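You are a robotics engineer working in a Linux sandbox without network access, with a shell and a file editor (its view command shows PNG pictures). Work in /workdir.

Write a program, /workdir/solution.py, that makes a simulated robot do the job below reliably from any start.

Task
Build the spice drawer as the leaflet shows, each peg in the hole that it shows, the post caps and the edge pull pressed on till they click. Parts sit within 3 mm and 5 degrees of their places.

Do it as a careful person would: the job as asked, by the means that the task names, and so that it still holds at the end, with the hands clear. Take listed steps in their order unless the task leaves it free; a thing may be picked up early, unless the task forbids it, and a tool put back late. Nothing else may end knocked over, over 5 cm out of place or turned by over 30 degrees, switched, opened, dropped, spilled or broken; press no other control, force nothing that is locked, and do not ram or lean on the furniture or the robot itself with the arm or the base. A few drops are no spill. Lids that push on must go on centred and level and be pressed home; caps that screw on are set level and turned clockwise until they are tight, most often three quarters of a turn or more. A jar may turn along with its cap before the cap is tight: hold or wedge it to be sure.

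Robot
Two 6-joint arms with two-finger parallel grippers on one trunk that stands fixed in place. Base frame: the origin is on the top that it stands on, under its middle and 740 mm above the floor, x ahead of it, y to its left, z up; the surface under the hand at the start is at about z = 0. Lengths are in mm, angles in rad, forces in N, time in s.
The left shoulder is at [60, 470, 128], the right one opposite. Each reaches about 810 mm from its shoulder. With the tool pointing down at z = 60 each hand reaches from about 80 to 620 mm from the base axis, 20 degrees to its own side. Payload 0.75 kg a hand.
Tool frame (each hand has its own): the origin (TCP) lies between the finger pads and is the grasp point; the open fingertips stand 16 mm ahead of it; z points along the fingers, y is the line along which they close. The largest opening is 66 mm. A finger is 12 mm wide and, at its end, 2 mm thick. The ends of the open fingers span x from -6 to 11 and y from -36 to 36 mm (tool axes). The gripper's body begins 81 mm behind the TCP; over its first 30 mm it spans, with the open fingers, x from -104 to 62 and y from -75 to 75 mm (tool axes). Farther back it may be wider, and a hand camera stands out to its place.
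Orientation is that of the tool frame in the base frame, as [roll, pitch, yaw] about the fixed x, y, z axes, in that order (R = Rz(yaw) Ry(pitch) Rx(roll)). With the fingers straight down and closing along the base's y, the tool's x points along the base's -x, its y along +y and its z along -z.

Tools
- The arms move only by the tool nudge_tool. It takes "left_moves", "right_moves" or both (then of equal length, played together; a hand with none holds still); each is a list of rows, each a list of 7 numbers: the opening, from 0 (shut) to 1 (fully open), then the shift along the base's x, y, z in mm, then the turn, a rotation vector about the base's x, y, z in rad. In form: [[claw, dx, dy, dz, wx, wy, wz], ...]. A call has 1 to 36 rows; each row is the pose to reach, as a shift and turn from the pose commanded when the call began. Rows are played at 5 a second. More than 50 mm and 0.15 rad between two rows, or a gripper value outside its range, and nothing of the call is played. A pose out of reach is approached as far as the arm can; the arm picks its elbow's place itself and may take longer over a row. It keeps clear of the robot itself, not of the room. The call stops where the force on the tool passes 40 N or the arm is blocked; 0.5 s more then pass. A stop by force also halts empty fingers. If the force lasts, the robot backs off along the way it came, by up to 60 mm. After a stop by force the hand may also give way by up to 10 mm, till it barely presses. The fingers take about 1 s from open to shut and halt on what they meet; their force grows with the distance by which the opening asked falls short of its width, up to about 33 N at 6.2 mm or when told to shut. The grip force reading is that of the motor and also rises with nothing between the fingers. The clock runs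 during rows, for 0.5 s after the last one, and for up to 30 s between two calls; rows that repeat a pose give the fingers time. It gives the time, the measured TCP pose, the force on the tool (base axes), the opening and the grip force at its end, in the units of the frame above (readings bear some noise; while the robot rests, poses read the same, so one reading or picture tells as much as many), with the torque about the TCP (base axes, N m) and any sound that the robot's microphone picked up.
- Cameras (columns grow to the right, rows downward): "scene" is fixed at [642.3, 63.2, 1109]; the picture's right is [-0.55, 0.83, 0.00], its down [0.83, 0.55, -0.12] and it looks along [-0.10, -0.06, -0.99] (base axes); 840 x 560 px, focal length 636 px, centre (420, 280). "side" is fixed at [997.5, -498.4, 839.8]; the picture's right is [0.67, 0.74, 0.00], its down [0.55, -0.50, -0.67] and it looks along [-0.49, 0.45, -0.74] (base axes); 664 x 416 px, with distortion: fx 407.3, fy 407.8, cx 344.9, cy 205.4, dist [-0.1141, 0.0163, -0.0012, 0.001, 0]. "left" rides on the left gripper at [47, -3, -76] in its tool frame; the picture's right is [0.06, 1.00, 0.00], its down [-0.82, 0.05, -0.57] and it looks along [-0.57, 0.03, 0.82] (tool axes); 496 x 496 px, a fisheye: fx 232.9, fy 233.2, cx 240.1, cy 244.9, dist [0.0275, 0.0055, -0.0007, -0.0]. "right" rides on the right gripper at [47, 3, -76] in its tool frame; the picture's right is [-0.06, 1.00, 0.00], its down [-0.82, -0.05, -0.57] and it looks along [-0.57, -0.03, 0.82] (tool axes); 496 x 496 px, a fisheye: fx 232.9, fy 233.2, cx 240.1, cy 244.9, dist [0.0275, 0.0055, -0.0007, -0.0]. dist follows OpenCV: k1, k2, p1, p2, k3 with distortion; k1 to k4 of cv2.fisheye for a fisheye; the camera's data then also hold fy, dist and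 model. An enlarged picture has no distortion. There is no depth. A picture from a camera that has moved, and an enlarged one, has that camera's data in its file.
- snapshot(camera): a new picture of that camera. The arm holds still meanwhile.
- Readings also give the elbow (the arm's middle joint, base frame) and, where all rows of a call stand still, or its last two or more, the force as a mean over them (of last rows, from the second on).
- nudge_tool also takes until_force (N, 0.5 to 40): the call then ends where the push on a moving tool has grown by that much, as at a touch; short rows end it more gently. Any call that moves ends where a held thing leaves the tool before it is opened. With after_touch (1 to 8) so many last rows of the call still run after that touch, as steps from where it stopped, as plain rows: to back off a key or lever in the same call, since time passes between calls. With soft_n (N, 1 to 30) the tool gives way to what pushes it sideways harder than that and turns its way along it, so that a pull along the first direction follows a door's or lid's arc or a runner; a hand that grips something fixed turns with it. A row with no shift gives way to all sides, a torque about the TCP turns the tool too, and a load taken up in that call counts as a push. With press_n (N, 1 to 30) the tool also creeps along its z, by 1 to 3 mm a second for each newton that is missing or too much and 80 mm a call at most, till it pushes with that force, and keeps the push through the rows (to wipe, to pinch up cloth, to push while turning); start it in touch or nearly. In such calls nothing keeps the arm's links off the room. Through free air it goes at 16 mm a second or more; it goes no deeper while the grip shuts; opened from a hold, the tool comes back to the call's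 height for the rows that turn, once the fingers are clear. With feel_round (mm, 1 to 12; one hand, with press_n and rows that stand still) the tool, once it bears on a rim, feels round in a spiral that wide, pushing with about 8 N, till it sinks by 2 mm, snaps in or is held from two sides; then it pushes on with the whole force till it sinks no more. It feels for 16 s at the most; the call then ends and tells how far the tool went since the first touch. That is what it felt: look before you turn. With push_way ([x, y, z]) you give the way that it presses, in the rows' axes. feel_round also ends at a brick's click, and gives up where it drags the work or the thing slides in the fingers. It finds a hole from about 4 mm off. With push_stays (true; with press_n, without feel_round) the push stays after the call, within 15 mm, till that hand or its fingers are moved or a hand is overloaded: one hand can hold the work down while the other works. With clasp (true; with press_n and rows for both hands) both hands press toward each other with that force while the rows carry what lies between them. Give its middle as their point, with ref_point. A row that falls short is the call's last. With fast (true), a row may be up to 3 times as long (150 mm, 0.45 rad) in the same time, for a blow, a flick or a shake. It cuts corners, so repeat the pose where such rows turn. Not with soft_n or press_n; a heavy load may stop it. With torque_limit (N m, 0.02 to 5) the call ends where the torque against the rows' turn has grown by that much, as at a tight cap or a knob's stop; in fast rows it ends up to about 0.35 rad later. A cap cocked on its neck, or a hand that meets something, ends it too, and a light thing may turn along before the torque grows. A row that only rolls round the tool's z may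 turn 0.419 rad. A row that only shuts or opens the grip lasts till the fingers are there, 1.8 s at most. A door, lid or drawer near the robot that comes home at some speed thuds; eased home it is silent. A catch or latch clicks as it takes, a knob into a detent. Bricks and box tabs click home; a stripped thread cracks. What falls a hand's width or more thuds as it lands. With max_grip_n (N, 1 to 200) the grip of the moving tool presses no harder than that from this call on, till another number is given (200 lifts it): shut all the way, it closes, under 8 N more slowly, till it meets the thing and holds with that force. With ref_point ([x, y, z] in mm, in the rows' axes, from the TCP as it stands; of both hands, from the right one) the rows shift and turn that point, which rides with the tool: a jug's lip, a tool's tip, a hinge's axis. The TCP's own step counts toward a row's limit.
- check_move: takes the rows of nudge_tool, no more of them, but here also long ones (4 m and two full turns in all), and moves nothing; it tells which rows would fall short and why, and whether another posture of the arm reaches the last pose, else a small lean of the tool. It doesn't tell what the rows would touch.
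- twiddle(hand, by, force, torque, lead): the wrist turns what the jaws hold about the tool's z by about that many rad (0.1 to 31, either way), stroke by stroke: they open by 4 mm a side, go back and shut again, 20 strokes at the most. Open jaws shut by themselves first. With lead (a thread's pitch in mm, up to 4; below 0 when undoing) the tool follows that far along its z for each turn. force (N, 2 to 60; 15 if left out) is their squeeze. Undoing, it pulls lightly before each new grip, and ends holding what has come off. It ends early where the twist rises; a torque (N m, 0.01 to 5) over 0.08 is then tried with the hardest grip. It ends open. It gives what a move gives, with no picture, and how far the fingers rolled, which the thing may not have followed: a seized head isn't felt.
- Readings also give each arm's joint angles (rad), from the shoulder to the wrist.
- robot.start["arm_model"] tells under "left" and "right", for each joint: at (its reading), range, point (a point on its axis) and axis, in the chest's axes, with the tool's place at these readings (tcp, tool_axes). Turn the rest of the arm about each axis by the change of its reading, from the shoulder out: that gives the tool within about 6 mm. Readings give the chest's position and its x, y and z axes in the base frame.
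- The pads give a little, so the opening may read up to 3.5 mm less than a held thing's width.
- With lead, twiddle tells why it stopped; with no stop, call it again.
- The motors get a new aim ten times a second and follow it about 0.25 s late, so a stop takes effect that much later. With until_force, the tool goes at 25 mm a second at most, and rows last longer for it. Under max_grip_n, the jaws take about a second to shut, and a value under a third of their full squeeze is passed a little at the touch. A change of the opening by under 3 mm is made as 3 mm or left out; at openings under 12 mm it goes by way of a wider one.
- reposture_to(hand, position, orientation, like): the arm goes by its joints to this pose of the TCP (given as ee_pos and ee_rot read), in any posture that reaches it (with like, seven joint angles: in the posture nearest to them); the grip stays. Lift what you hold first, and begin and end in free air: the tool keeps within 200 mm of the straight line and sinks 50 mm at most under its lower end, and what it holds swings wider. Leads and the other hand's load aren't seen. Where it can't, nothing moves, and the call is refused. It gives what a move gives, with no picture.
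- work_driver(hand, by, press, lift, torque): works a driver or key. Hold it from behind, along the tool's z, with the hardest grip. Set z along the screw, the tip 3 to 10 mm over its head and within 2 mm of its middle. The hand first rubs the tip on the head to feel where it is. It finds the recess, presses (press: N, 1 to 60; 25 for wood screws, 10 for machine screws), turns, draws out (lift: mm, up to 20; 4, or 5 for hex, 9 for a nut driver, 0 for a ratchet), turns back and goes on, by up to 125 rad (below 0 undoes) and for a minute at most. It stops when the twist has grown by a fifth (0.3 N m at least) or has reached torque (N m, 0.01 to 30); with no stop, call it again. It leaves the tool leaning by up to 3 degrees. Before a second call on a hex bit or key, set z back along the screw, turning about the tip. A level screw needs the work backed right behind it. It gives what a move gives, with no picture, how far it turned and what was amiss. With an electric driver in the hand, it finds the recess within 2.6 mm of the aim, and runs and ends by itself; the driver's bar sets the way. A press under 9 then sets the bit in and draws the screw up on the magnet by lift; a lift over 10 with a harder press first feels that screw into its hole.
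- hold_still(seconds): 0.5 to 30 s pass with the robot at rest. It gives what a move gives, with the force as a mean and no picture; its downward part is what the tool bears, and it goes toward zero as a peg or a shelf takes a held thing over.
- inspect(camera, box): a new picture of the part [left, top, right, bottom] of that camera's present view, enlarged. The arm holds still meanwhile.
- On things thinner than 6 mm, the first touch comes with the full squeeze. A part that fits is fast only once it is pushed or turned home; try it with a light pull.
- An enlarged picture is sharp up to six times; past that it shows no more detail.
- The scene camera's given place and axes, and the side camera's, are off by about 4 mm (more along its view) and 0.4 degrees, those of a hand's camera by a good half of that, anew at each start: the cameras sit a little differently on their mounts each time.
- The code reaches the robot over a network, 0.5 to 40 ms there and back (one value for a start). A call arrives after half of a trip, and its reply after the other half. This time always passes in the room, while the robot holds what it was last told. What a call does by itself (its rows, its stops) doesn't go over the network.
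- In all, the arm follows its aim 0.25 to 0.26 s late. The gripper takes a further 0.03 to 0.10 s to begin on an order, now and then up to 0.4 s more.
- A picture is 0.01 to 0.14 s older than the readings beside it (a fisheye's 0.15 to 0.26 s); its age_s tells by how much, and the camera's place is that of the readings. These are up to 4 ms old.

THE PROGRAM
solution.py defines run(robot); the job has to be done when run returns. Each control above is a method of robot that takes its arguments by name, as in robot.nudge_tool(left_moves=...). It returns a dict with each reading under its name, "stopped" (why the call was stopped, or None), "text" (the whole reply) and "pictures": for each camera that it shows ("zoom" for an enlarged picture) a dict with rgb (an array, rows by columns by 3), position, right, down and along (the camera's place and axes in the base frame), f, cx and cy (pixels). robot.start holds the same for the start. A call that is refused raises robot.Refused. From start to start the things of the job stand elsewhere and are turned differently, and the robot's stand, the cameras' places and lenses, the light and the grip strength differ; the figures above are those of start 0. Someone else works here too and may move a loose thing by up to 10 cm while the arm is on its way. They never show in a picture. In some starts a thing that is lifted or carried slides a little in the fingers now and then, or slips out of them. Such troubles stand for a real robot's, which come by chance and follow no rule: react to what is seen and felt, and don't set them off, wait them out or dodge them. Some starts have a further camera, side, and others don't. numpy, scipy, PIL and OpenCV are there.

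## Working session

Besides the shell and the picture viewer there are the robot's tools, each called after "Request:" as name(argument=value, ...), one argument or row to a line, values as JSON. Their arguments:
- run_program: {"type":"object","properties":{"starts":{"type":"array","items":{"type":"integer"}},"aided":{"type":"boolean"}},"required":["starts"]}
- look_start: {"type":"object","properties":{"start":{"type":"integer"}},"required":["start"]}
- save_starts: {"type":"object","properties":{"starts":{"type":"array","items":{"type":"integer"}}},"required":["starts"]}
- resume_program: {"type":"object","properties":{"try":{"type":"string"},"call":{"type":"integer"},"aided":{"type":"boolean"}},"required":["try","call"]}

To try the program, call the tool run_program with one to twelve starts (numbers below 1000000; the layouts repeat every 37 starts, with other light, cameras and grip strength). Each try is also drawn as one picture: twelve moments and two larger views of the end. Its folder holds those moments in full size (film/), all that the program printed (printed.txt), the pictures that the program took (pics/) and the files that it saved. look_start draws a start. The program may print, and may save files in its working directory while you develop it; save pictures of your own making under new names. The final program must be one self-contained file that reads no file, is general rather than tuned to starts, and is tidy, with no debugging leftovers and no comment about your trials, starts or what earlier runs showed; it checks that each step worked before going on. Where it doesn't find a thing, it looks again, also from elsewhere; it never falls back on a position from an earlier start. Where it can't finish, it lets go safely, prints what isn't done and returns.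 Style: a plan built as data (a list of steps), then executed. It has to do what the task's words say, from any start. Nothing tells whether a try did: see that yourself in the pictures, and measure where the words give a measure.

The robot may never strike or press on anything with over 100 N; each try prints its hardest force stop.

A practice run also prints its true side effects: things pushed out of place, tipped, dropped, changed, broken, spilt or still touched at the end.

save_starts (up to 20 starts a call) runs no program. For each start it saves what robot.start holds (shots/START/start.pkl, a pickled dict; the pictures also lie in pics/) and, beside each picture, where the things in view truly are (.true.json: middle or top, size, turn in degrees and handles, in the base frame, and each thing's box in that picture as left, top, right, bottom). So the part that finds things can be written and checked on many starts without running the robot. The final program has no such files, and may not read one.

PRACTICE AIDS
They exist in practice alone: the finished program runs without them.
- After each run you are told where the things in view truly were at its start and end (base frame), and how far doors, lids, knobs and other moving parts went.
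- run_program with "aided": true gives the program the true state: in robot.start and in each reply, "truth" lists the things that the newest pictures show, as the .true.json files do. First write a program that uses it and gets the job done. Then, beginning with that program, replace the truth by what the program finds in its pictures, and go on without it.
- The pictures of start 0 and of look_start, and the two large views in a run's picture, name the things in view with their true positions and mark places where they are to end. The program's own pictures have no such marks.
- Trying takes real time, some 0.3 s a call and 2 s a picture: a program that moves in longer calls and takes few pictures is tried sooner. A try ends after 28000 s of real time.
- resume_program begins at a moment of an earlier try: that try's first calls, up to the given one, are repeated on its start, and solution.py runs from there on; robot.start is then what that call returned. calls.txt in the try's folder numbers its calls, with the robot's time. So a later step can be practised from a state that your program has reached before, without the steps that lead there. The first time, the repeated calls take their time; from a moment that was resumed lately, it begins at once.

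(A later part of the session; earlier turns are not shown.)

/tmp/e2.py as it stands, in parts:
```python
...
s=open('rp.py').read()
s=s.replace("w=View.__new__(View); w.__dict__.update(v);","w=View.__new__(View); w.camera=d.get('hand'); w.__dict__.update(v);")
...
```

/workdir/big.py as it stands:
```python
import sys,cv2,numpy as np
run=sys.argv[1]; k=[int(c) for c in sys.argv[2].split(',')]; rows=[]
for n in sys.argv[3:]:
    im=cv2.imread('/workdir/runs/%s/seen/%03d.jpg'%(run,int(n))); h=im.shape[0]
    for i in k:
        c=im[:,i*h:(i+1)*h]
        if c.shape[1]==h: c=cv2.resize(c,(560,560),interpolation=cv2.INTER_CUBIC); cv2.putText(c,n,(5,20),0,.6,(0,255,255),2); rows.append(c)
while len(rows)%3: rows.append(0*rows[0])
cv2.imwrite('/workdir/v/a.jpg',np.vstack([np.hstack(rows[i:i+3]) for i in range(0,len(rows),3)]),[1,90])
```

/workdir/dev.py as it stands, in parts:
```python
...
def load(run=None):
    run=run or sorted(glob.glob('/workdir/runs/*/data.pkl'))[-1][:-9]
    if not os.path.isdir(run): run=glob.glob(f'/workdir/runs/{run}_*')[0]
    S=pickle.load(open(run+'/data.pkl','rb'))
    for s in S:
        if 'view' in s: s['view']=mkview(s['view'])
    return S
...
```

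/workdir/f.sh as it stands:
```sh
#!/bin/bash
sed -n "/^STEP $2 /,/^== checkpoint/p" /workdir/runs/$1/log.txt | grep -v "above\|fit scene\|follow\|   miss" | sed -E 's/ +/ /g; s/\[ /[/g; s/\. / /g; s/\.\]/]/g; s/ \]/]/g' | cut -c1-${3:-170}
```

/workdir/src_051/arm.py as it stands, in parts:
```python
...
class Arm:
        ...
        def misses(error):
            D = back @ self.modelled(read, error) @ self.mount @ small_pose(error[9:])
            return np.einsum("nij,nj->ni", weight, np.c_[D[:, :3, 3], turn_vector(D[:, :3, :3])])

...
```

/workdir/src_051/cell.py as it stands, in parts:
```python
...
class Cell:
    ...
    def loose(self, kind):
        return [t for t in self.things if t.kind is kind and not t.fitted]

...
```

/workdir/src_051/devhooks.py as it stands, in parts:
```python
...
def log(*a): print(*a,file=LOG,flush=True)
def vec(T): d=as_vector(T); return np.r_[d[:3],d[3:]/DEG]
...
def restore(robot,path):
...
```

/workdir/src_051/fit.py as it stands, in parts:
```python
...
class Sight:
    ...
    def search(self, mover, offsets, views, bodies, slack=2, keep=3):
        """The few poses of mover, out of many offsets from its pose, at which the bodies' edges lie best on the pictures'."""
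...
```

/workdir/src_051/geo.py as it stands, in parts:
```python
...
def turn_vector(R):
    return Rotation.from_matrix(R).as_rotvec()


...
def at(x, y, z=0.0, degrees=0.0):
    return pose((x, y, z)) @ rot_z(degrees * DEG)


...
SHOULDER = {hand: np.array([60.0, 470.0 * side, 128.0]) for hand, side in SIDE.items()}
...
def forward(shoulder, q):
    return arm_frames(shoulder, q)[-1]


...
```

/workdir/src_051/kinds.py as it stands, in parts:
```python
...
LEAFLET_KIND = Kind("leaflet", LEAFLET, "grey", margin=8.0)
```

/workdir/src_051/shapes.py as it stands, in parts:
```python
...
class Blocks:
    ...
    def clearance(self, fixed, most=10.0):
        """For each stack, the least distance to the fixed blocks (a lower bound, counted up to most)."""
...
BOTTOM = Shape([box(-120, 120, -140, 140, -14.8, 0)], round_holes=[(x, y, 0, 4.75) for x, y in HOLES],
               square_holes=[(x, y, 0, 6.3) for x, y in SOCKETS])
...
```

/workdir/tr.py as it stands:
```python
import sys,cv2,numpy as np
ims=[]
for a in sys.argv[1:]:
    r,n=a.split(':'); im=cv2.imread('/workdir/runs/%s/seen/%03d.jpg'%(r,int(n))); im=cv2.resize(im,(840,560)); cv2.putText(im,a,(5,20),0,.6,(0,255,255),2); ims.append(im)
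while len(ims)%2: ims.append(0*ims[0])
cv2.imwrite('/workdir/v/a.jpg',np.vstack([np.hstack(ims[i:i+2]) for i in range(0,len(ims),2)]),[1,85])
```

```bash
cd /workdir; head -8 runs/051_start80/calls.txt | cut -c1-400; grep -c reposture runs/051_start80/calls.txt;  cat > m2.py <<'E'
from rp import *
np.set_printoptions(precision=0,suppress=True,linewidth=200)
M=pickle.load(open('runs/051_start80/misses.pkl','rb'))
for x in [x for x in M if x[0]=='right'][:30]:
    q,miss,trim=x[2],x[3],x[4]
    A=forward(SHOULDER['right'],q); B=forward(SHOULDER['right'],q+miss+trim)
    print(A[:3,3],(B-A)[:3,3],turn_vector(B[:3,:3]@A[:3,:3].T)*1e3,(miss+trim)*1e3)
E
./py m2.py | sed -E 's/ +/ /g; s/\. / /g; s/\.\]/]/g; s/\[ /[/g'; ls runs/051_start80
```

```text
1 5.2 s nudge_tool
2 5.9 s reposture_to
3 12.2 s nudge_tool
4 12.9 s reposture_to
5 13.0 s snapshot
6 13.2 s inspect
7 13.2 s snapshot
8 14.4 s inspect
2
[300 -500 320] [0 -0 11] [24 -15 4] [-25 4 -39 30 24 -19]
[535 -132 212] [-1 -0 0] [-2 3 -4] [2 -2 2 -3 4 6]
[505 -71 156] [-0 -1 -1] [-5 3 -2] [-0 1 0 -4 3 3]
[574 -117 143] [1 -1 1] [-1 -2 -2] [-2 -2 0 -3 1 1]
[552 -68 128] [-1 -0 -1] [-2 -0 -1] [2 -2 7 -4 -4 4]
[300 -500 320] [1 -0 -1] [1 0 -0] [-2 2 1 1 -3 -2]
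[509 -77 83] [-0 -2 -0] [-4 5 -2] [-2 -2 2 -3 3 5]
[504 -45 58] [-1 -0 0] [-3 3 1] [0 -2 1 -3 3 3]
[500 -25 43] [-1 0 -1] [-4 2 1] [1 2 -1 -4 2 4]
[498 -9 31] [1 -0 0] [-1 6 1] [-1 6 -13 -4 10 10]
[500 -8 64] [-0 1 -1] [3 -1 0] [1 1 3 4 -4 -6]
[241 -385 75] [-1 -0 -1] [1 3 -3] [-3 2 5 1 -2 -3]
[238 -419 72] [1 0 16] [2 2 -4] [1 -54 -20 -6 55 54]
[300 -500 320] [-0 -0 16] [-1 4 -2] [-0 19 -71 -1 56 3]
[509 -77 83] [1 -1 15] [-6 4 -7] [-1 -18 -22 -19 24 44]
[504 -46 58] [0 -1 16] [-9 0 -3] [0 -25 -14 -25 21 43]
[500 -26 43] [-0 -1 17] [-1 -2 -5] [0 -30 -3 -16 15 34]
[498 -10 31] [2 -1 16] [-4 -4 -2] [-1 -22 -15 -23 18 36]
[499 -26 37] [1 -2 16] [-3 2 -7] [-2 -27 -4 -18 16 36]
[497 -10 25] [1 -1 15] [-6 -0 -1] [-2 -22 -12 -23 21 36]
[499 -26 35] [2 -1 15] [-7 3 -8] [-2 -20 -19 -24 20 46]
[497 -10 23] [1 -0 15] [-2 1 -4] [-1 -23 -11 -18 18 37]
[499 -9 63] [-0 -1 16] [-2 4 -3] [-1 -21 -14 -16 23 36]
[242 -502 75] [1 -1 16] [3 2 -5] [-3 -42 -20 -0 55 34]
[239 -533 64] [0 -0 16] [1 4 -5] [-0 -43 -15 0 52 33]
[300 -500 320] [0 -2 15] [-2 6 -5] [-5 22 -71 -2 55 0]
[572 -171 85] [1 -1 15] [-4 3 -8] [-0 -11 -35 -3 52 5]
[600 -154 23] [0 -1 15] [-5 4 -9] [1 -18 -23 -6 47 10]
[571 -92 51] [1 -0 18] [-4 6 -6] [-1 -9 -47 -0 63 3]
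[300 -500 320] [1 -1 16] [-6 3 -2] [2 23 -74 -7 54 3]
calls.txt
cp_00.pkl
cp_01.pkl
film
film.png
log.txt
misses.pkl
pics
printed.txt
seen
solution.py
```

```bash
cd /workdir; sed -n '46,100p' runs/051_start80/log.txt | grep -v "fit scene\|follow" | sed -E 's/ +/ /g; s/\[ /[/g; s/array//g' | cut -c1-250; sed -n '78,100p' runs/051_start80/calls.txt | tr '\n' ';'
```

```text
== checkpoint 00 call 67 robot time 86.2 real 147 cpu 18
holes [(-66, 64), (-22, 30), (22, 98), (66, 30)]
things ('oak front panel', ([378. , -328.5, 44. ])) ('peg', ([484. , 254.5, 40.9])) ('peg', ([483.9, 308.5, 40.9])) ('peg', ([515.8, 447.9, 33.1])) ('peg', ([377.4, 421.3, 33.1]))
STEP 0 the caps laid out
 route 4.7 [553.9 307.9 27.1] [('l', ([0. , 3.5, 10.7]), 'h-90 p0.92 r0')]
 #37 hand l drawer 0.82/366 cap 0.80/199 [0.1 -1.6 0.1 -0.5 -0. 0.1] caml [0.3 -1.1 1.2 -0.1 -0. -0.2]
 marks cap [-0. -8.9]
 #38 hand l drawer 0.80/263 cap 0.84/260 [0.3 -0.1 0.1 -0.2 -0. -0. ] caml [0.1 0.1 -0.2 0. -0. 0. ]
 closed l 27.5 off [0.1 -0.5 -1.1 0.2 0.1 0. ] F 30.4
 route 5.1 [509.6 -4.9 30.1] [('r', ([-0. , -3.5, 10.7]), 'h90 p0.92 r0')]
 #40 hand r drawer 0.94/456 cap 0.84/200 [-0.6 1.5 0.1 0.9 -0. 0.6] camr [0.3 -0.6 -0.1 -0.3 -0. 0.2]
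 marks cap [-0. -0.]
 #41 hand r drawer 0.95/367 cap 0.78/215 [0. -0. 0.1 0.6 0. 0.2] camr [0.2 -0. -0.1 0.1 -0. 0.1]
 closed r 27.5 off [1.2 2.1 0.3 -0.2 0.2 -0.2] F 30.0
 ! 100 nudge_tool ["right hand out of reach, approached as far as the arm can: row 6 (row 6: the arm would meet the robot's body; short by 8.0 mm and 0.0 rad)"]
 miss r [1.7 0.1 16.1] [2. -55. -20. -6. 55. 54.]
 miss r [0.8 -0. 15.3] [0. 21. -70. 0. 53. 1.]
 route 5.0 [554.1 200.7 27.1] [('l', ([0. , 2.8, 11.2]), 'h-90 p0.79 r0')]
 #43 hand l drawer 0.75/640 cap 0.82/203 [0.6 -0.8 0.1 -1. 0. 0.7] caml [0.4 -0.3 0. -0.1 -0. -0.1]
 marks cap [-0. -25.9]
 #44 hand l drawer 0.78/471 cap 0.82/218 [-0.1 -0.2 0.1 -0.5 -0. 0.2] caml [0. -0.1 -0.2 -0.1 -0.1 0. ]
 closed l 27.5 off [0.8 -1.4 -0.9 0.2 0.2 -0.2] F 29.8
 route 5.3 [509.6 -4.9 30.1] [('r', ([-0. , -3.5, 10.7]), 'h90 p0.92 r0')]
 miss r [1.2 -0.9 15.1] [-1. -19. -19. -18. 20. 42.]
 #46 hand r drawer 0.95/462 cap 0.85/192 [-0.3 0.4 0. 1. 0. 0. ] camr [-0.1 -0.3 -0.3 -0.2 0.1 0.2]
 marks cap [-0. -8.3]
 miss r [0.1 -0.8 14.2] [1. -24. -9. -22. 15. 39.]
 #47 hand r drawer 0.93/482 cap 0.83/212 [-0.1 0.2 0. 0.4 0. 0. ] camr [0.3 0. 0.2 -0.1 -0.2 -0.1]
 miss r [-0.1 -0.5 13.9] [0. -27. 3. -12. 8. 28.]
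 miss r [1.8 -0.3 11.8] [-1. -17. -10. -17. 10. 29.]
 miss r [0.9 -1.5 10.7] [-2. -21. 2. -10. 6. 28.]
 miss r [0.9 -0.6 9.3] [-1. -14. -7. -14. 11. 26.]
 miss r [2.3 -0.4 9. ] [-1. -11. -12. -14. 9. 36.]
 miss r [0.4 0.3 8.1] [0. -13. -3. -7. 6. 25.]
 closed r 27.5 off [0.9 0.6 -0.8 -0.5 0. -0.5] F 30.0
 miss r [-0.3 0.2 7.8] [-0. -10. -7. -5. 11. 24.]
 miss r [1.7 0.9 12.3] [-3. -30. -12. 11. 43. 21.]
 miss r [0.8 1.9 11.5] [1. -30. -5. 8. 39. 19.]
 miss r [5.1 -1. 9.6] [-4. 35. -62. 3. 41. -14.]
78 102.7 s nudge_tool;79 104.6 s nudge_tool;80 108.8 s nudge_tool;81 110.9 s nudge_tool;82 112.2 s nudge_tool;83 113.5 s nudge_tool;84 114.9 s nudge_tool;85 117.0 s nudge_tool;86 123.5 s nudge_tool;87 123.5 s inspect;88 125.4 s nudge_tool;89 131.5 s nudge_tool;90 131.5 s snapshot;91 131.5 s inspect;92 133.7 s nudge_tool;93 133.8 s snapshot;94 133.8 s inspect;95 135.7 s nudge_tool;96 137.2 s nudge_tool;97 138.5 s nudge_tool;98 140.5 s nudge_tool;99 147.4 s nudge_tool;100 149.2 s nudge_tool;
```

```bash
cd /workdir; grep -h "^   ! " runs/04[5-9]*/log.txt runs/05*/log.txt | sed -E 's/[0-9]+(\.[0-9]+)?/N/g' | cut -c1-200 | sort | uniq -c | sort -rn | head -20; grep -l "robot's body\|would meet" runs/0[45]*/log.txt; grep -n "def awkwardness" -A22 src/geo.py
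```

```text
     44    ! N nudge_tool ['heard: snap']
      2    ! N nudge_tool ['heard: snap', 'stopped in row N (right hand): the held thing left the tool; the commanded pose is now the measured one']
      1    ! N nudge_tool ['stops so far: N', 'stopped in row N (left hand): the arm was blocked; the commanded pose is now the measured one']
      1    ! N nudge_tool ['stopped in row N (right hand): the held thing left the tool; the commanded pose is now the measured one']
      1    ! N nudge_tool ['heard: snap', 'stops so far: N']
      1    ! N nudge_tool ["right hand out of reach, approached as far as the arm can: row N (row N: the arm would meet the robot's body; short by N mm and N rad)"]
runs/051_start80/log.txt
149:def awkwardness(q):
150-    """Grows as a posture nears the straight arm, the straight wrist or a joint's stop; infinite where it is of no use."""
151-    room = np.stack([q[..., 2] - 0.6, 2.95 - q[..., 2], 1.15 - q[..., 1], q[..., 1] + 1.5, q[..., 4] - 0.3, 2.07 - q[..., 4],
152-                     (2.4 - np.abs(q[..., 3])) / 3, 2.9 - np.abs(q[..., 5]), 1.9 - np.abs(q[..., 0])], -1)
153-    cost = ramp(room, np.array([0.5, 0.3, 0.2, 0.3, 0.5, 0.2, 0.5, 0.3, 0.3]), 0) ** 2 * [4, 2, 1, 1, 2, 1, 2, 1, 1] + 60 * np.maximum(-room, 0)
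154-    return np.where((room > [-0.18, 0, -0.02, 0, -0.13, 0, 0, 0, 0]).all(-1), cost.sum(-1), np.inf)
155-
156-
157-def jacobian(q):
158-    """Shift and turn of the tool, in base axes, for each joint."""
159-    frames = arm_frames(np.zeros(3), q)
160-    tip = frames[-1][:3, 3]
161-    axes = [F[:3, k] for F, k in zip(frames, (2, 1, 1, 2, 1, 2))]
162-    return np.array([np.r_[np.cross(a, tip - F[:3, 3]), a] for a, F in zip(axes, frames)]).T
```

```bash
cd /workdir; for s in 79 78 82; do echo "== $s"; sed -n '/^STEP 22 /,$p' runs/051_start$s/log.txt | grep -v "above\|fit scene\|follow\|   miss" | sed -E 's/ cam[lr] \[[^]]*\]//g; s/ +/ /g; s/\[ /[/g; s/\. / /g; s/\.\]/]/g; s/ \]/]/g; s/array//g' | cut -c1-170 | head -${N:-48} | grep "route\|TROUBLE\|stance\|seat\|closed\|SNAG\|snap\|force\|trouble\|press"; done; grep -h "stance" runs/051_start{78,79,82}/log.txt
```

```text
== 79
 stance [23 -34.9 0 -0 0 -12.2] 4.3 room 10.0 as is 25.0
 stance [0 0 0 0 0 0] 1.8 room 6.7 as is 1.8
TROUBLE there is no way to get the edge pull to its place call 1624
 #356 at the trouble
 route 5.8 [611.5 275 36.2] [('l', ([9.1, 11.5, 5.2]), 'h-90 p0.92 r0'), ('r', ([9.1, -37.2, 3.5]), 'h90 p0.65 r1')]
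 closed l 40.7 off [-0 -0.7 0.4 0.1 0.3 0.2] F 27.6
 closed r 40.7 off [1 0.7 -1.6 0.1 -0.1 0.1] F 27.6
== 78
 stance [2.2 -11 -0 -0 -0 -11.7] 2.6 room 10.0 as is 25.0
 stance [6.7 -17.4 0 -0 0 -9.8] 2.5 room 10.0 as is 25.0
 stance [4.3 -3.8 -0 -0 0 -5.9] 2.2 room 10.0 as is 4.1
== 82
 stance [0.1 -6.8 -0 -0 0 -30.1] 2.1 room 10.0 as is 25.0
 stance [-2.3 -1.5 -0 -0 0 -8.5] 1.5 room 10.0 as is 2.4
 stance [-2.3 -1.4 -0 -0 0 -8.4] 1.7 room 10.0 as is 2.3
  stance [-28.1 -15.9  -0.   -0.   -0.  -15. ] 18.2 room 10.0 as is 62.2
  stance [-12.9  -4.9  -0.   -0.   -0.   -4. ] 21.4 room 10.0 as is 44.1
  stance [-11.7  -3.5  -0.   -0.   -0.   -0.3] 16.3 room 10.0 as is 27.6
  stance [-9.9 11.8 -0.  -0.  -0.   6.1] 7.7 room 10.0 as is 18.7
  stance [0. 0. 0. 0. 0. 0.] 7.8 room 10.0 as is 7.8
  stance [  2.2 -11.   -0.   -0.   -0.  -11.7] 2.6 room 10.0 as is 25.0
  stance [  6.7 -17.4   0.   -0.    0.   -9.8] 2.5 room 10.0 as is 25.0
  stance [ 4.3 -3.8 -0.  -0.   0.  -5.9] 2.2 room 10.0 as is 4.1
  stance [-10.7 -11.4   0.   -0.    0.  -24. ] 15.8 room 10.0 as is 62.0
  stance [-22.3   4.8  -0.   -0.    0.   37.5] 15.2 room 8.4 as is 33.9
  stance [-15.1   4.2   0.   -0.    0.    6. ] 13.8 room 10.0 as is 41.2
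  stance [-8.3  1.4  0.  -0.   0.   2.4] 10.6 room 10.0 as is 14.5
  stance [-7.9  1.2 -0.  -0.   0.   5.5] 11.7 room 6.9 as is 32.2
  stance [ -3.4   9.7  -0.   -0.    0.  -29.8] 10.3 room 7.8 as is 19.1
  stance [ 23.  -34.9   0.   -0.    0.  -12.2] 4.3 room 10.0 as is 25.0
  stance [0. 0. 0. 0. 0. 0.] 1.8 room 6.7 as is 1.8
  stance [0. 0. 0. 0. 0. 0.] 2.0 room 7.0 as is 2.0
  stance [0. 0. 0. 0. 0. 0.] 2.4 room 7.0 as is 2.4
  stance [0. 0. 0. 0. 0. 0.] 2.7 room 7.0 as is 2.7
  stance [0. 0. 0. 0. 0. 0.] 1.8 room 7.0 as is 1.8
  stance [-30.    1.5  -0.   -0.    0.  -15. ] 7.4 room 10.0 as is 54.3
  stance [-11.5  -1.7   0.   -0.   -0.   -1.4] 7.4 room 10.0 as is 9.2
  stance [-10.2  -0.9  -0.   -0.   -0.   -0.3] 7.5 room 10.0 as is 8.1
  stance [-9.8 -0.7  0.  -0.   0.  -0.1] 5.5 room 10.0 as is 6.1
  stance [-12.   11.2   0.    0.    0.    3. ] 5.9 room 10.0 as is 6.2
  stance [ 4.1 -8.4  0.  -0.   0.  30.6] 8.4 room 9.0 as is 29.5
  stance [  0.1  -6.8  -0.   -0.    0.  -30.1] 2.1 room 10.0 as is 25.0
  stance [-2.3 -1.5 -0.  -0.   0.  -8.5] 1.5 room 10.0 as is 2.4
  stance [-2.3 -1.4 -0.  -0.   0.  -8.4] 1.7 room 10.0 as is 2.3
```

```bash
cd /workdir; sed -n '/^STEP 22 /,$p' runs/051_start79/log.txt | grep -v "above\|fit scene\|follow\|   miss\|tips\|slid 0\|pinch" | sed -E 's/ cam[lr] \[[^]]*\]//g; s/ +/ /g; s/\[ /[/g; s/\. / /g; s/\.\]/]/g; s/ \]/]/g; s/array//g' | cut -c1-170 | sed -n '12,90p'; grep "believed\|  seen\|stance\|^STEP \(1\|10\) " runs/051_start79/log.txt |  sed -E 's/ +/ /g; s/\[ /[/g; s/\. / /g; s/\.\]/]/g; s/ \]/]/g' | head -24
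```

```text
 #364 hand l drawer 0.84/214 edge 0.65/507 [-0.4 -1 -0 0.1 0 -0.1]
 #365 hand l drawer 0.62/141 edge 0.58/463 [-0.2 -0.3 -0 0.1 0 -0.1]
 closed l 40.7 off [-0 -0.7 0.4 0.1 0.3 0.2] F 27.6
 #366 hand r edge 0.76/868 [-3.6 -2.2 -3.5 -1.5 -0.4 0.4]
 #367 hand r edge 0.77/839 [0.6 0 -0.5 -0.8 0.6 0.2]
 closed r 40.7 off [1 0.7 -1.6 0.1 -0.1 0.1] F 27.6
 watch 2.8 [-176.8 97.8 89.3] y [0.9 -0.4 0]
 #368 hand r l drawer 0.75/185 edge 0.75/1425 [0.4 0.4 1.7 0.1 -0.1 0.1]
 look [1 -2.8 49.9] tilt [-0.3 -0.2 0.1] F [-5.4 -2.3 -0.7] call 1667
 #369 hand r l drawer 0.74/303 edge 0.76/1351 [-0.1 0.1 -0.6 0 0.2 0.1]
 look [0.1 4.9 23.2] tilt [4.2 2.5 -0.3] F [1 0.1 1.5] call 1672
 near [3.9 3.9 14.8] tilt [3.9 4.9 -0.2] F [-6 -3.2 0.4] call 1673
 down [5.7 5.6 12.1] tilt [4.3 4.7 -0.2] F [-2.1 -0.9 2.3] call 1674
 drawn [-17.3 11.6 10.1] tilt [3.8 5.4 1.3] F [5.7 1.7 1.1] call 1675
 level [-17.3 10.9 9.1] tilt [3.8 -0.4 1.7] F [6.5 3.4 0.7] call 1676
 back [-6.6 9.9 10.1] tilt [4.5 0.3 1] F [-4.2 -1 3] call 1677
 #370 hand r l drawer 0.45/226 oak 0.40/686 post 0.39/51 edge 0.76/1306 [0.1 0.3 0.1 -0.1 -0.8 0]
 look [-7.1 9.9 10.4] tilt [3.6 0.5 0.8] F [-4.2 -1 3] call 1681
 drawn [-18.7 12.4 10.6] tilt [3.8 5.7 1.4] F [-3.1 -1.5 2.2] call 1682
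 level [-21.7 12.7 5.9] tilt [3.4 -0 2.2] F [4.3 2.2 -0.4] call 1683
 back [-12.8 11.8 5.8] tilt [3.9 0.7 1.7] F [-5.8 1 3.4] call 1684
 sunk [-11.8 11.6 5.1] tilt [4.4 0.3 1.4] F [-4.6 -0.2 9.2] call 1685
 #371 hand r l drawer 0.81/118 oak 0.33/676 cap 0.24/128 post 0.39/58 edge 0.77/1184 [-0.1 0.2 -0.1 0.2 -1.7 -0.1]
 look [-11.6 11.9 5.6] tilt [2.6 -0 1.4] F [-4.6 -0.2 9.2] call 1689
 slid [-12.3 6.2 5.5] tilt [4.6 0.3 1.4] F [1.5 6.8 1.9] call 1690
 flat [-11 4.4 6] tilt [0.8 0.5 1.2] F [-9.2 -1.9 6.1] call 1691
 #372 hand r l drawer 0.82/99 oak 0.32/671 cap 0.33/79 cap 0.34/149 post 0.36/59 post 0.30/52 edge 0.77/1223 [0 0.2 0.1 0.3 1.5 -0.2]
 look [-11.3 4.4 5.7] tilt [2.4 0.3 1] F [-9.2 -1.9 6.1] call 1695
 force 4 [-11.5 5.3 6.1] tilt [0.4 0.8 1.4] F [-11.2 -4.6 9] call 1696
 force 8 [-12 5.8 5.7] tilt [0.2 0.9 2.1] F [-11.8 -2.8 13] call 1697
 force 12 [-14 5.9 -4] tilt [-0.5 1.4 3.3] F [-8.8 1.4 11.1] call 1698
 force 16 [-13.9 6.3 -4.6] tilt [-1 2.1 4.2] F [-13.5 1.2 15.9] call 1699
 ! 1700 nudge_tool ['stopped in row 7 (right hand): the held thing left the tool; the commanded pose is now the measured one']
 #373 hand r l drawer 0.57/295 edge 0.39/1075 [0.1 0 1 0.1 -0.6 0.1]
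 seat edge pull 0.39/1075 [0.1 0 1 0.1 -0.6 0.1]
TROUBLE the edge pull didn't stay in its place call 1708
 #374 at the trouble
 stance [0 0 0 0 0 0] 2.0 room 7.0 as is 2.0
TROUBLE there is no way to get the edge pull to its place call 1725
 #385 at the trouble
 stance [0 0 0 0 0 0] 2.4 room 7.0 as is 2.4
TROUBLE there is no way to get the edge pull to its place call 1733
 #391 at the trouble
 stance [0 0 0 0 0 0] 2.7 room 7.0 as is 2.7
TROUBLE there is no way to get the edge pull to its place call 1741
 #397 at the trouble
 stance [0 0 0 0 0 0] 1.8 room 7.0 as is 1.8
TROUBLE there is no way to get the edge pull to its place call 1749
 #403 at the trouble
Traceback (most recent call last):
 File "solution.py", line 2766, in run
 insist(cell,advance,steps)
 ~~~~~~^^^^^^^^^^^^^^^^^^^^
 File "solution.py", line 2623, in insist
 return action(cell, *more)
 File "solution.py", line 2638, in advance
 step.do(cell)
 ~~~~~~~^^^^^^
 File "solution.py", line 2097, in do
 fit_part(cell, fetch(cell, self, [part for part in parts if part.holder is cell.board] or parts), self)
 ~~~~~^^^^^^^^^^^^^^^^^^^^^^^^^^^^^^^^^^^^^^^^^^^^^^^^^^^^^^^^^^^^^^^^^^^^^^^^^^^^
 File "solution.py", line 1999, in fetch
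 raise NoWay(f"there is no way to get the {step.kind.name} to its place")
<run_path>.NoWay: there is no way to get the edge pull to its place

STEP 1 the drawer bottom within reach
 stance [-10.7 -11.4 0 -0 0 -24] 15.8 room 10.0 as is 62.0
 believed [0 1 -0 0 -0 -0.2]
 seen [-0.3 1.1 0 0 0 4.5]
 stance [-22.3 4.8 -0 -0 0 37.5] 15.2 room 8.4 as is 33.9
 believed [0.1 -2 0 -0 0 -0.1]
 seen [14.3 -6.5 -0 0 -0 -9]
 stance [-15.1 4.2 0 -0 0 6] 13.8 room 10.0 as is 41.2
 believed [2.5 -1.2 0 0 0 -0.5]
 seen [8.5 -1.8 0 0 -0 -2.4]
STEP 10 the drawer within reach
 stance [-8.3 1.4 0 -0 0 2.4] 10.6 room 10.0 as is 14.5
 believed [2.4 -1.5 0 0 -0 -0.4]
 seen [7.9 -1.6 0 0 -0 -2.5]
 stance [-7.9 1.2 -0 -0 0 5.5] 11.7 room 6.9 as is 32.2
 believed [1.7 1 0 0 0 -0.8]
 seen [7.2 1.3 0 0 -0 -3.2]
 stance [-3.4 9.7 -0 -0 0 -29.8] 10.3 room 7.8 as is 19.1
 believed [0.1 1.8 0 0 -0 -0.2]
 seen [2.2 2.3 0 0 -0 3.2]
 stance [23 -34.9 0 -0 0 -12.2] 4.3 room 10.0 as is 25.0
 believed [0.2 1.1 0 0 -0 -0.6]
 seen [-5.4 1.2 0 0 -0 0.1]
 stance [0 0 0 0 0 0] 1.8 room 6.7 as is 1.8
```

```bash
cd /workdir; ./py big.py 051_start79 0,2,3 369 370; cp v/a.jpg v/b.jpg; ./py tr.py 051_start79:356 051_start79:374
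```

```text
(no output)
```

View /workdir/v/b.jpg

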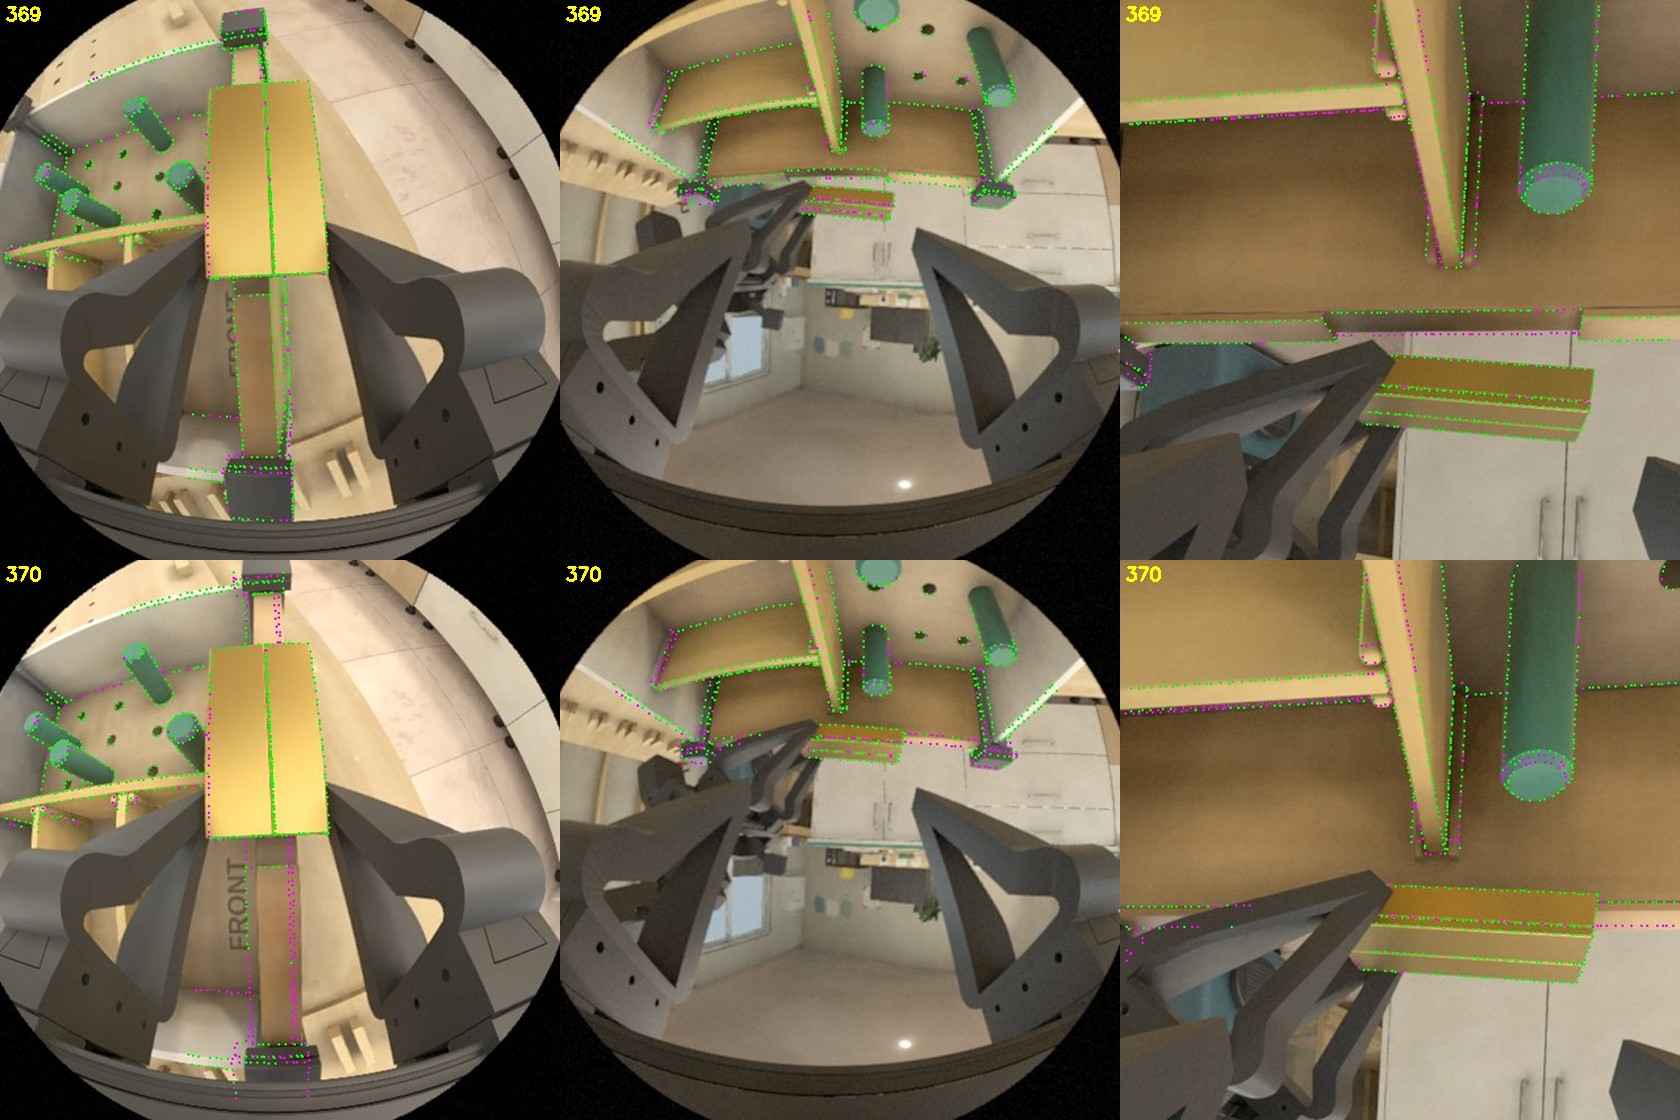

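View /workdir/v/a.jpg

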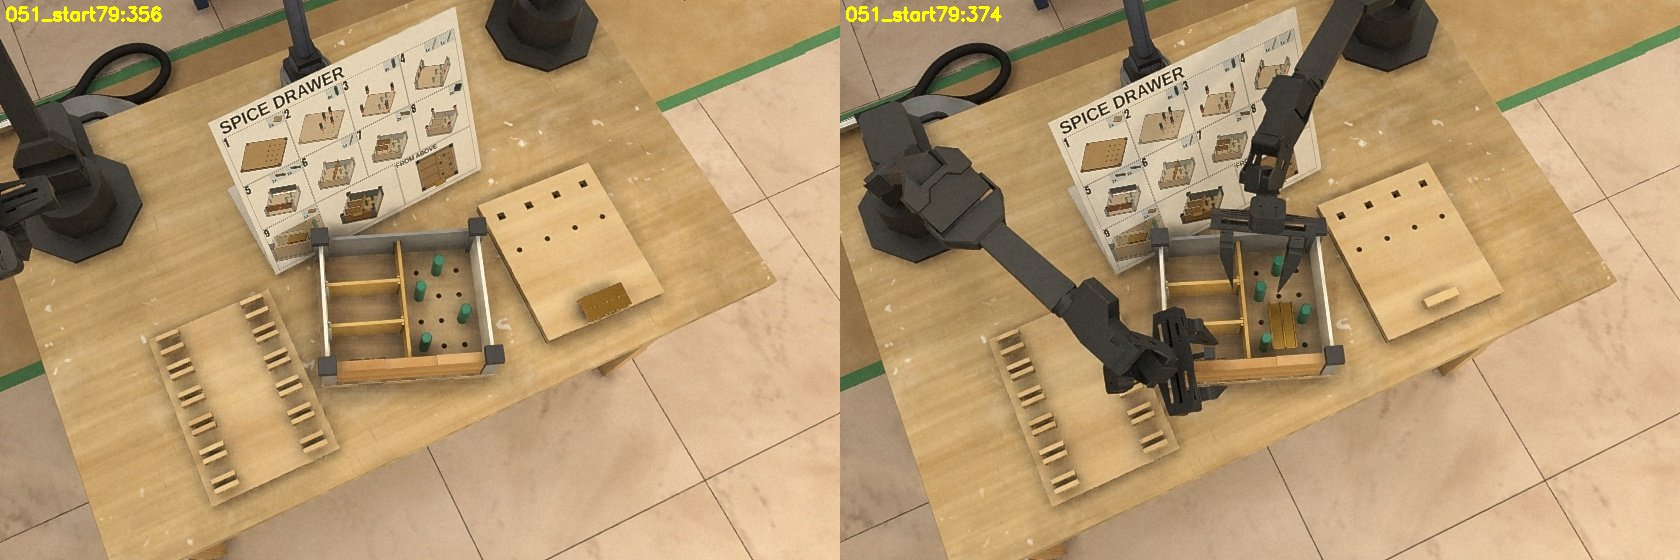

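```bash
cd /workdir; cat > hk.py <<'E'
import re,glob,sys,numpy as np
np.set_printoptions(precision=1,suppress=True,linewidth=200)
def v(l): return np.array(re.search(r'\[([^]]*)\]',l).group(1).split(),float)
for f in sorted(glob.glob('runs/%s*/log.txt'%sys.argv[1])):
    step=None; out={}
    for l in open(f):
        if l.startswith('STEP'): step=l.split()[1]+l.split()[3][0]
        t=l.split()[0] if l.strip() else ''
        if t in('down','drawn','level','back'):
            p=v(l); out.setdefault(step,[]).append('%s%.0f/%.1f'%(t[0] if t!='drawn' else 'w',p[0] if step[-1]=='e' else np.hypot(*p[:2]),p[2]))
        if t=='SNAG' and step in out: out[step].append('SNAG')
        if 'heard: snap' in l and step in out: out[step].append('*')
    for k,o in out.items():
        if len(sys.argv)<3 or k[-1]==sys.argv[2]: print(f[14:16],k,' '.join(o))
E
./py hk.py 051 e;  ./py hk.py 051 c | cut -c1-150
```

```text
77 22e d6/10.5 w-2/9.1 l-2/8.1 b2/6.5 *
78 22e d6/8.6 w-2/8.5 l-2/7.8 b1/6.6 *
79 22e d6/12.1 w-17/10.1 l-17/9.1 b-7/10.1 w-19/10.6 l-22/5.9 b-13/5.8
81 22e d4/9.1 w-2/8.7 l-2/7.4 b-2/2.8 *
82 22e d4/9.4 w-2/8.8 l-2/8.0 b0/4.7 *
83 22e d4/8.9 w-2/7.9 l-2/7.1 b-1/2.2 *
84 22e d4/9.0 w-1/8.0 l-2/7.4 b-0/2.0 *
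87 22e d6/10.9 w-2/9.0 l-2/8.2 b1/6.8 *
88 22e d5/10.3 w-2/9.9 l-2/9.1 b-1/1.8 *
77 18c d6/8.7 w3/8.5 l4/5.7 b0/2.4 * d6/11.8 w2/12.6 l3/7.8 b0/5.6 *
77 20c d5/9.5 w3/10.0 l3/5.7 b0/3.2 *
77 21c d5/8.4 w3/6.9 l3/5.5 b1/2.3 *
78 18c d4/9.0 w2/9.7 l4/6.5 b1/3.0 *
78 19c d6/8.3 w3/7.7 l3/6.0 b1/2.4 *
78 20c d4/9.4 w3/9.9 l4/6.2 b1/3.3 *
78 21c d5/9.0 w3/7.4 l3/5.4 b0/2.9 *
79 18c d5/8.7 w3/9.2 l4/5.9 b1/2.0 *
79 19c d5/7.8 w3/7.6 l4/6.3 b1/2.4 *
79 20c d6/8.8 w3/9.0 l4/8.5 b1/2.7 *
79 21c d5/9.0 w3/9.5 l4/6.6 b1/3.1 *
81 18c d4/9.0 w2/8.9 l4/9.4 b2/2.6 *
81 19c d5/8.7 w3/10.7 l4/8.3 b1/3.0 *
81 20c d6/8.5 w2/9.4 l3/4.6 b0/2.3 *
81 21c d7/7.7 w3/7.2 l4/6.4 b2/2.2 *
82 18c d5/8.6 w3/7.9 l3/6.4 b0/2.4 *
82 19c d6/9.1 w3/7.7 l3/5.1 b1/2.7 *
82 20c d4/12.6 w3/6.8 l3/4.7 b0/1.6 *
82 21c d5/8.8 w2/9.0 l4/10.1 b1/4.8 *
83 18c d5/10.0 w2/10.6 l3/6.9 b1/3.7 *
83 19c d7/8.2 w4/8.8 l5/6.6 b2/1.9 *
83 20c d6/8.3 w2/8.8 l3/5.6 b1/2.3 *
83 21c d7/8.1 w4/7.4 l4/4.9 b1/2.2 *
84 18c d6/8.1 w2/7.6 l3/7.4 b0/2.4 *
84 19c d5/8.5 w3/9.4 l3/6.1 b0/2.4 *
84 20c d5/8.8 w3/6.9 l3/6.2 b1/2.6 *
84 21c d4/8.9 w3/9.6 l4/4.9 b1/2.7 *
85 18c d6/10.0 w2/10.3 l3/7.6 b1/3.7 *
85 19c d6/12.1 w3/10.9 l4/9.9 b1/6.2 *
85 20c d5/9.7 w3/8.3 l31/14.1 b9/11.1 w32/15.4 l39/10.5 b26/4.0 SNAG d5/9.7 w4/9.5 l4/7.4 b1/5.7 *
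87 18c d5/8.8 w2/9.5 l3/9.7 b0/9.1 w3/8.9 l3/4.9 b1/2.6 *
87 19c d7/8.3 w2/8.1 l3/7.4 b0/2.2 *
87 20c d6/8.0 w3/8.8 l3/5.9 b1/2.4 *
87 21c d6/8.3 w3/9.0 l4/8.4 b2/8.4 w5/12.0 l5/11.2 b3/9.1 SNAG d5/11.1 w3/11.1 l4/8.7 b3/8.7 w7/12.4 l7/9.5 b4/9.8 SNAG d4/8.7 w3/5.0 l3/2.5 b1/2.0 *
88 18c d5/8.7 w3/7.9 l4/5.5 b1/2.3 *
88 19c d5/8.6 w3/8.5 l3/6.5 b1/2.5 *
88 20c d6/8.7 w3/9.3 l4/5.9 b1/2.9 *
88 21c d4/8.6 w3/7.9 l3/4.2 b1/2.2 *
```

```bash
cd /workdir; cat > lf.py <<'E'
from rp import *
for r in sorted(glob.glob('runs/051_*')):
    out=[]
    for c in ('00','02','11'):
        f=r+'/cp_%s.pkl'%c
        if not os.path.exists(f): continue
        cell,_=restore(None,f); L=cell.loose(LEAFLET_KIND)[0]
        out.append('%.1f'%BOTTOM.blocks.at(cell.board.T).clearance(L.kind.shape.blocks.at(L.T),80.))
    seen=[l.split('seen')[1].strip() for l in open(r+'/log.txt') if l.startswith('  seen')]
    seen=[np.array(s.strip('[]').split(),float)[[0,1,5]].round().astype(int).tolist() for s in seen]
    print(r[-2:],vec(L.T),out,seen)
E
./py lf.py | sed -E 's/ +/ /g'; grep -n "leaflet" runs/051_start79/printed.txt | head -3; ls shots | head; grep -o '"name": "[^"]*"' shots/0/pics/*scene*.true.json 2>/dev/null | sort | uniq -c
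```

```text
77 [288.7 67.8 5.4 -0.9 -30.1 -5.3] ['80.0', '29.1', '41.0'] [[18, -5, -3], [7, 0, 0], [4, 0, 0], [4, 2, 10], [3, 0, 3], [9, -6, -7]]
78 [303. 17.8 4. 0.4 -28.5 2.3] ['80.0', '37.1', '42.9'] [[13, 6, 4], [12, 4, 3], [6, 0, 0], [1, 0, 0], [-4, 5, 10], [-5, 3, 6], [-5, 3, 6]]
79 [314.3 7.7 -3.7 1. -31.8 5.1] ['62.8', '24.5', '15.1'] [[0, 1, 4], [14, -6, -9], [8, -2, -2], [8, -2, -2], [7, 1, -3], [2, 2, 3], [-5, 1, 0]]
80 [297.8 -15.6 4.9 1.1 -30.2 4.5] ['80.0'] []
81 [306. -53.3 5.8 -1.3 -30.1 -3.5] ['79.3', '31.2', '32.5'] [[23, 2, 0], [13, 7, 4], [6, 3, 2], [12, -1, -2], [11, 0, 1], [8, 1, -3]]
82 [298.5 -56.7 5.6 -0.7 -28.9 -1.8] ['59.3', '28.0', '25.8'] [[12, 2, 1], [10, 1, 0], [10, 1, 0], [10, 0, 0], [8, -2, -4], [-2, -4, -9], [11, 5, 8], [2, 2, 8], [2, 2, 8]]
83 [291.7 -61.5 6. 2. -30.1 5.6] ['80.0', '48.0', '69.5'] [[26, -2, -1], [8, 0, 0], [8, 0, 0], [8, 0, 0], [6, 2, -4], [0, -3, -7], [19, 3, 8], [14, 1, -4], [10, 3, -2]]
84 [276.4 -10. 4.4 1. -30. 2.1] ['80.0', '49.3', '53.7'] [[14, 5, 4], [12, 1, 0], [11, 0, 0], [8, -3, -1]]
85 [280.3 -39.2 4.8 1.9 -29.2 6.9] ['64.9', '20.3', '20.0'] [[19, 5, 5], [28, -4, -6], [10, -1, 1]]
86 [302.9 6.4 0.5 -0.4 -29.6 -2. ] ['70.4', '25.0'] [[20, 8, 7], [16, 4, 3], [16, 2, 1], [14, 2, 1], [14, 2, 1], [13, 1, 1], [13, 1, 1], [12, 0, 1], [12, 0, 1], [12, 0, 1], [12, 0, 1], [11, 1, -6], [4, 1, -2]]
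87 [293.6 -27. 3. 0.2 -28.8 -1.6] ['64.8', '16.5', '16.5'] [[23, 2, 1], [25, -2, -4], [7, -1, 0]]
88 [297.2 -28.9 5.9 -0.9 -30.2 -3. ] ['60.0', '12.4', '12.3'] [[21, 9, 7], [13, -1, -3], [3, 1, 0]]
0
1
10
11
12
13
14
15
16
17
      1 "name": "back panel"
      4 "name": "corner post"
      1 "name": "drawer bottom"
      4 "name": "jar peg"
      1 "name": "long divider"
      1 "name": "oak front panel"
      1 "name": "plain side panel"
      1 "name": "ribbed side panel"
      2 "name": "short divider"
```

```bash
cd /workdir; cat > sl.py <<'E'
import glob,re,sys,numpy as np
def v(l): return np.array(re.search(r'\[([^]]*)\]',l).group(1).split(),float)[[0,1,5]].round().astype(int)
for f in sorted(glob.glob('runs/%s*/log.txt'%sys.argv[1])):
    out=[]
    for l in open(f):
        if l.startswith('  stance'): st=v(l)
        if l.startswith('STEP'): step=l.split()[1]
        if l.startswith('  seen'): out.append('%s:%s>%s'%(step,','.join(map(str,st)),','.join(map(str,v(l)))))
    if out: print(f[5:16],' '.join(out))
E
./py sl.py '04[3-9]' | cut -c1-200; ./py sl.py 050 | cut -c1-200;  grep -n "SQUEEZE" src_041b/work.py | head -3
```

```text
382:FINGERTIP, SQUEEZE = np.array([0.0, 0.0, 14.0]), 6.5
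446:    for squeeze in (1.0, SQUEEZE / 2, SQUEEZE):
449:        if squeeze == SQUEEZE / 2:
```

```bash
cd /workdir; ls runs | tail -60 | tr '\n' ' '; ./py sl.py '04' | cut -c1-160; ./py sl.py '03' | cut -c1-160 | tail -20;  ./py sl.py '051' | cut -c1-260
```

```text
034_start46 034_start47 034_start48 035_start44 035_start46 035_start47 035_start48 036_start49 036_start50 036_start51 036_start52 037_start52 038_start53 038_start54 038_start55 038_start56 038_start57 038_start58 038_start59 038_start60 038_start61 038_start62 038_start63 038_start64 039_start59 040_start53 040_start55 041_start65 041_start66 041_start67 041_start68 041_start69 041_start70 041_start71 041_start72 041_start73 041_start74 041_start75 041_start76 042_start72 043_start72 044_start72 045_start72 046_start72 047_start72 048_start72 049_start72 050_start72 051_start77 051_start78 051_start79 051_start80 051_start81 051_start82 051_start83 051_start84 051_start85 051_start86 051_start87 051_start88 040_start53 9:-30,-25,0>19,2,4 9:-18,11,-10>5,-1,2
040_start55 9:-30,-13,0>11,1,3 9:-11,-1,-3>10,1,3 9:0,-1,-6>-1,-1,0 20:10,14,-12>-16,-1,5
041_start65 9:-30,-2,-6>17,0,-1 9:-14,-12,22>12,-4,-6 9:-3,2,-27>-1,3,9
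041_start66 9:-31,-22,4>15,2,0
041_start68 9:-30,24,-6>19,-3,-4 9:-15,-22,-2>12,2,-2 9:-15,10,2>11,-2,-3
041_start69 9:-30,-13,-6>21,4,5 9:-22,10,16>20,-4,-8 9:-19,13,-25>10,-1,8 18:-10,2,34>4,-5,-10 18:-5,4,10>4,-5,-10 18:-3,16,10>5,-3,-7
041_start71 4:-29,14,-15>16,1,-1 4:-16,-1,1>12,-1,-3 4:-12,1,3>5,2,-1
041_start72 4:-29,-12,12>12,-1,-1 4:-12,1,4>9,-2,-3 4:-10,2,0>7,-1,0
041_start73 9:-30,-11,-3>17,3,4 9:-14,31,-10>12,-3,2 9:-12,3,-2>11,-3,2 9:-11,3,-2>10,-3,2
041_start74 9:-30,12,-9>22,0,2 9:-10,-9,19>4,-3,-5 9:-17,-20,-19>10,0,4
041_start75 9:-30,-11,-18>14,1,6 9:-14,1,0>12,-1,0 9:-12,1,-6>10,-1,5 12:-10,2,-5>-3,-4,0
041_start76 9:-32,-22,21>13,-4,-2 9:-9,15,-36>2,2,5 9:-2,-2,-8>0,0,3
035_start46 8:-28,26,-21>7,2,4
035_start47 8:-29,10,-22>9,3,5
035_start48 8:-29,-10,-12>12,4,2
036_start49 8:-30,-24,-21>1,1,0
036_start50 8:-30,-13,-9>4,0,0
036_start51 8:-30,1,6>24,-3,-7 8:-24,-12,-20>16,-1,0 8:-12,-10,0>10,2,0
036_start52 8:-30,1,-3>13,0,0
038_start53 8:-30,-13,-9>13,0,0 19:9,-9,-8>-10,3,7 19:10,-4,-10>-14,-1,7
038_start54 8:-33,-20,-18>16,3,5 20:-6,-1,-11>10,2,2
038_start55 8:-30,-1,-9>21,-6,-6
038_start57 8:-20,15,0>8,-1,-2 8:-9,11,16>10,0,-5 17:-8,18,7>7,-5,0 17:-1,-18,-12>1,2,6 17:-2,-2,-6>1,1,6 17:-10,21,3>11,5,0
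038_start58 3:-30,-3,0>14,0,-3 3:-13,-12,6>4,0,-1
038_start59 8:-10,0,-9>0,2,-1
038_start60 8:-10,1,-24>3,1,-2
038_start61 8:-30,3,-18>24,1,0 8:-24,-1,0>22,0,0 8:-22,0,0>11,-2,0 13:-11,2,0>11,-2,0 13:-13,14,3>5,2,-3 13:-3,-14,0>5,0,-1 13:1,-24,10>0,-1,2 13:-1,25,-11>4,1,
038_start62 8:-20,-2,-6>19,3,6 8:-19,-1,-6>19,3,6 8:-29,-2,-3>10,-1,0
038_start63 8:-29,-14,-24>10,2,2 8:-10,-2,4>4,-1,-1 8:-8,12,7>9,-3,-3
038_start64 8:-29,-25,-24>4,2,2
051_start77 1:-30,13,18>18,-5,-3 1:-22,-8,3>7,0,0 1:-7,0,0>4,0,0 10:-4,0,-33>4,2,10 10:-4,-1,-10>3,0,3 10:-3,1,33>9,-6,-7
051_start78 1:-28,-16,-15>13,6,4 1:-13,-5,-4>12,4,3 1:-12,-4,0>6,0,0 10:-10,12,6>1,0,0 22:2,-11,-12>-4,5,10 22:7,-17,-10>-5,3,6 22:4,-4,-6>-5,3,6
051_start79 1:-11,-11,-24>0,1,4 1:-22,5,38>14,-6,-9 1:-15,4,6>8,-2,-2 10:-8,1,2>8,-2,-2 10:-8,1,6>7,1,-3 10:-3,10,-30>2,2,3 22:23,-35,-12>-5,1,0
051_start81 1:-30,-12,-24>23,2,0 1:-23,-3,-39>13,7,4 1:-10,-17,-1>6,3,2 1:-10,9,-2>12,-1,-2 10:-11,0,-1>11,0,1 10:-11,0,5>8,1,-3
051_start82 1:-30,2,-15>12,2,1 1:-12,-2,-1>10,1,0 1:-10,-1,0>10,1,0 10:-10,-1,0>10,0,0 10:-12,11,3>8,-2,-4 10:4,-8,31>-2,-4,-9 22:0,-7,-30>11,5,8 22:-2,-2,-8>2,2,8 22:-2,-1,-8>2,2,8
051_start83 1:-28,26,-21>26,-2,-1 1:-27,1,4>8,0,0 1:-8,0,0>8,0,0 10:-8,0,0>8,0,0 10:-8,0,6>6,2,-4 10:-4,-14,28>0,-3,-7 13:-3,-9,-29>19,3,8 13:-24,23,-2>14,1,-4 13:-14,-2,4>10,3,-2
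051_start84 1:-30,11,-21>14,5,4 1:-15,-4,-1>12,1,0 1:-12,-1,0>11,0,0 10:-15,11,6>8,-3,-1
051_start85 1:-30,-11,-12>19,5,5 1:-19,-3,-5>28,-4,-6 1:-28,1,6>10,-1,1
051_start86 1:-30,-24,-21>20,8,7 1:-20,-6,-7>16,4,3 1:-16,-3,-3>16,2,1 5:-15,-3,-1>14,2,1 5:-14,-2,-1>14,2,1 5:-14,-1,-1>13,1,1 5:-13,-1,-1>13,1,1 5:-13,0,-1>12,0,1 5:-12,0,-1>12,0,1 5:-12,0,-1>12,0,1 5:-12,0,-1>12,0,1 5:-16,11,2>11,1,-6 5:-6,-13,3>4,1,-2
051_start87 1:-30,-13,-12>23,2,1 1:-23,-1,-1>25,-2,-4 1:-29,11,4>7,-1,0
051_start88 1:-31,-23,-21>21,9,7 1:-24,5,-7>13,-1,-3 1:-8,-11,3>3,1,0
```

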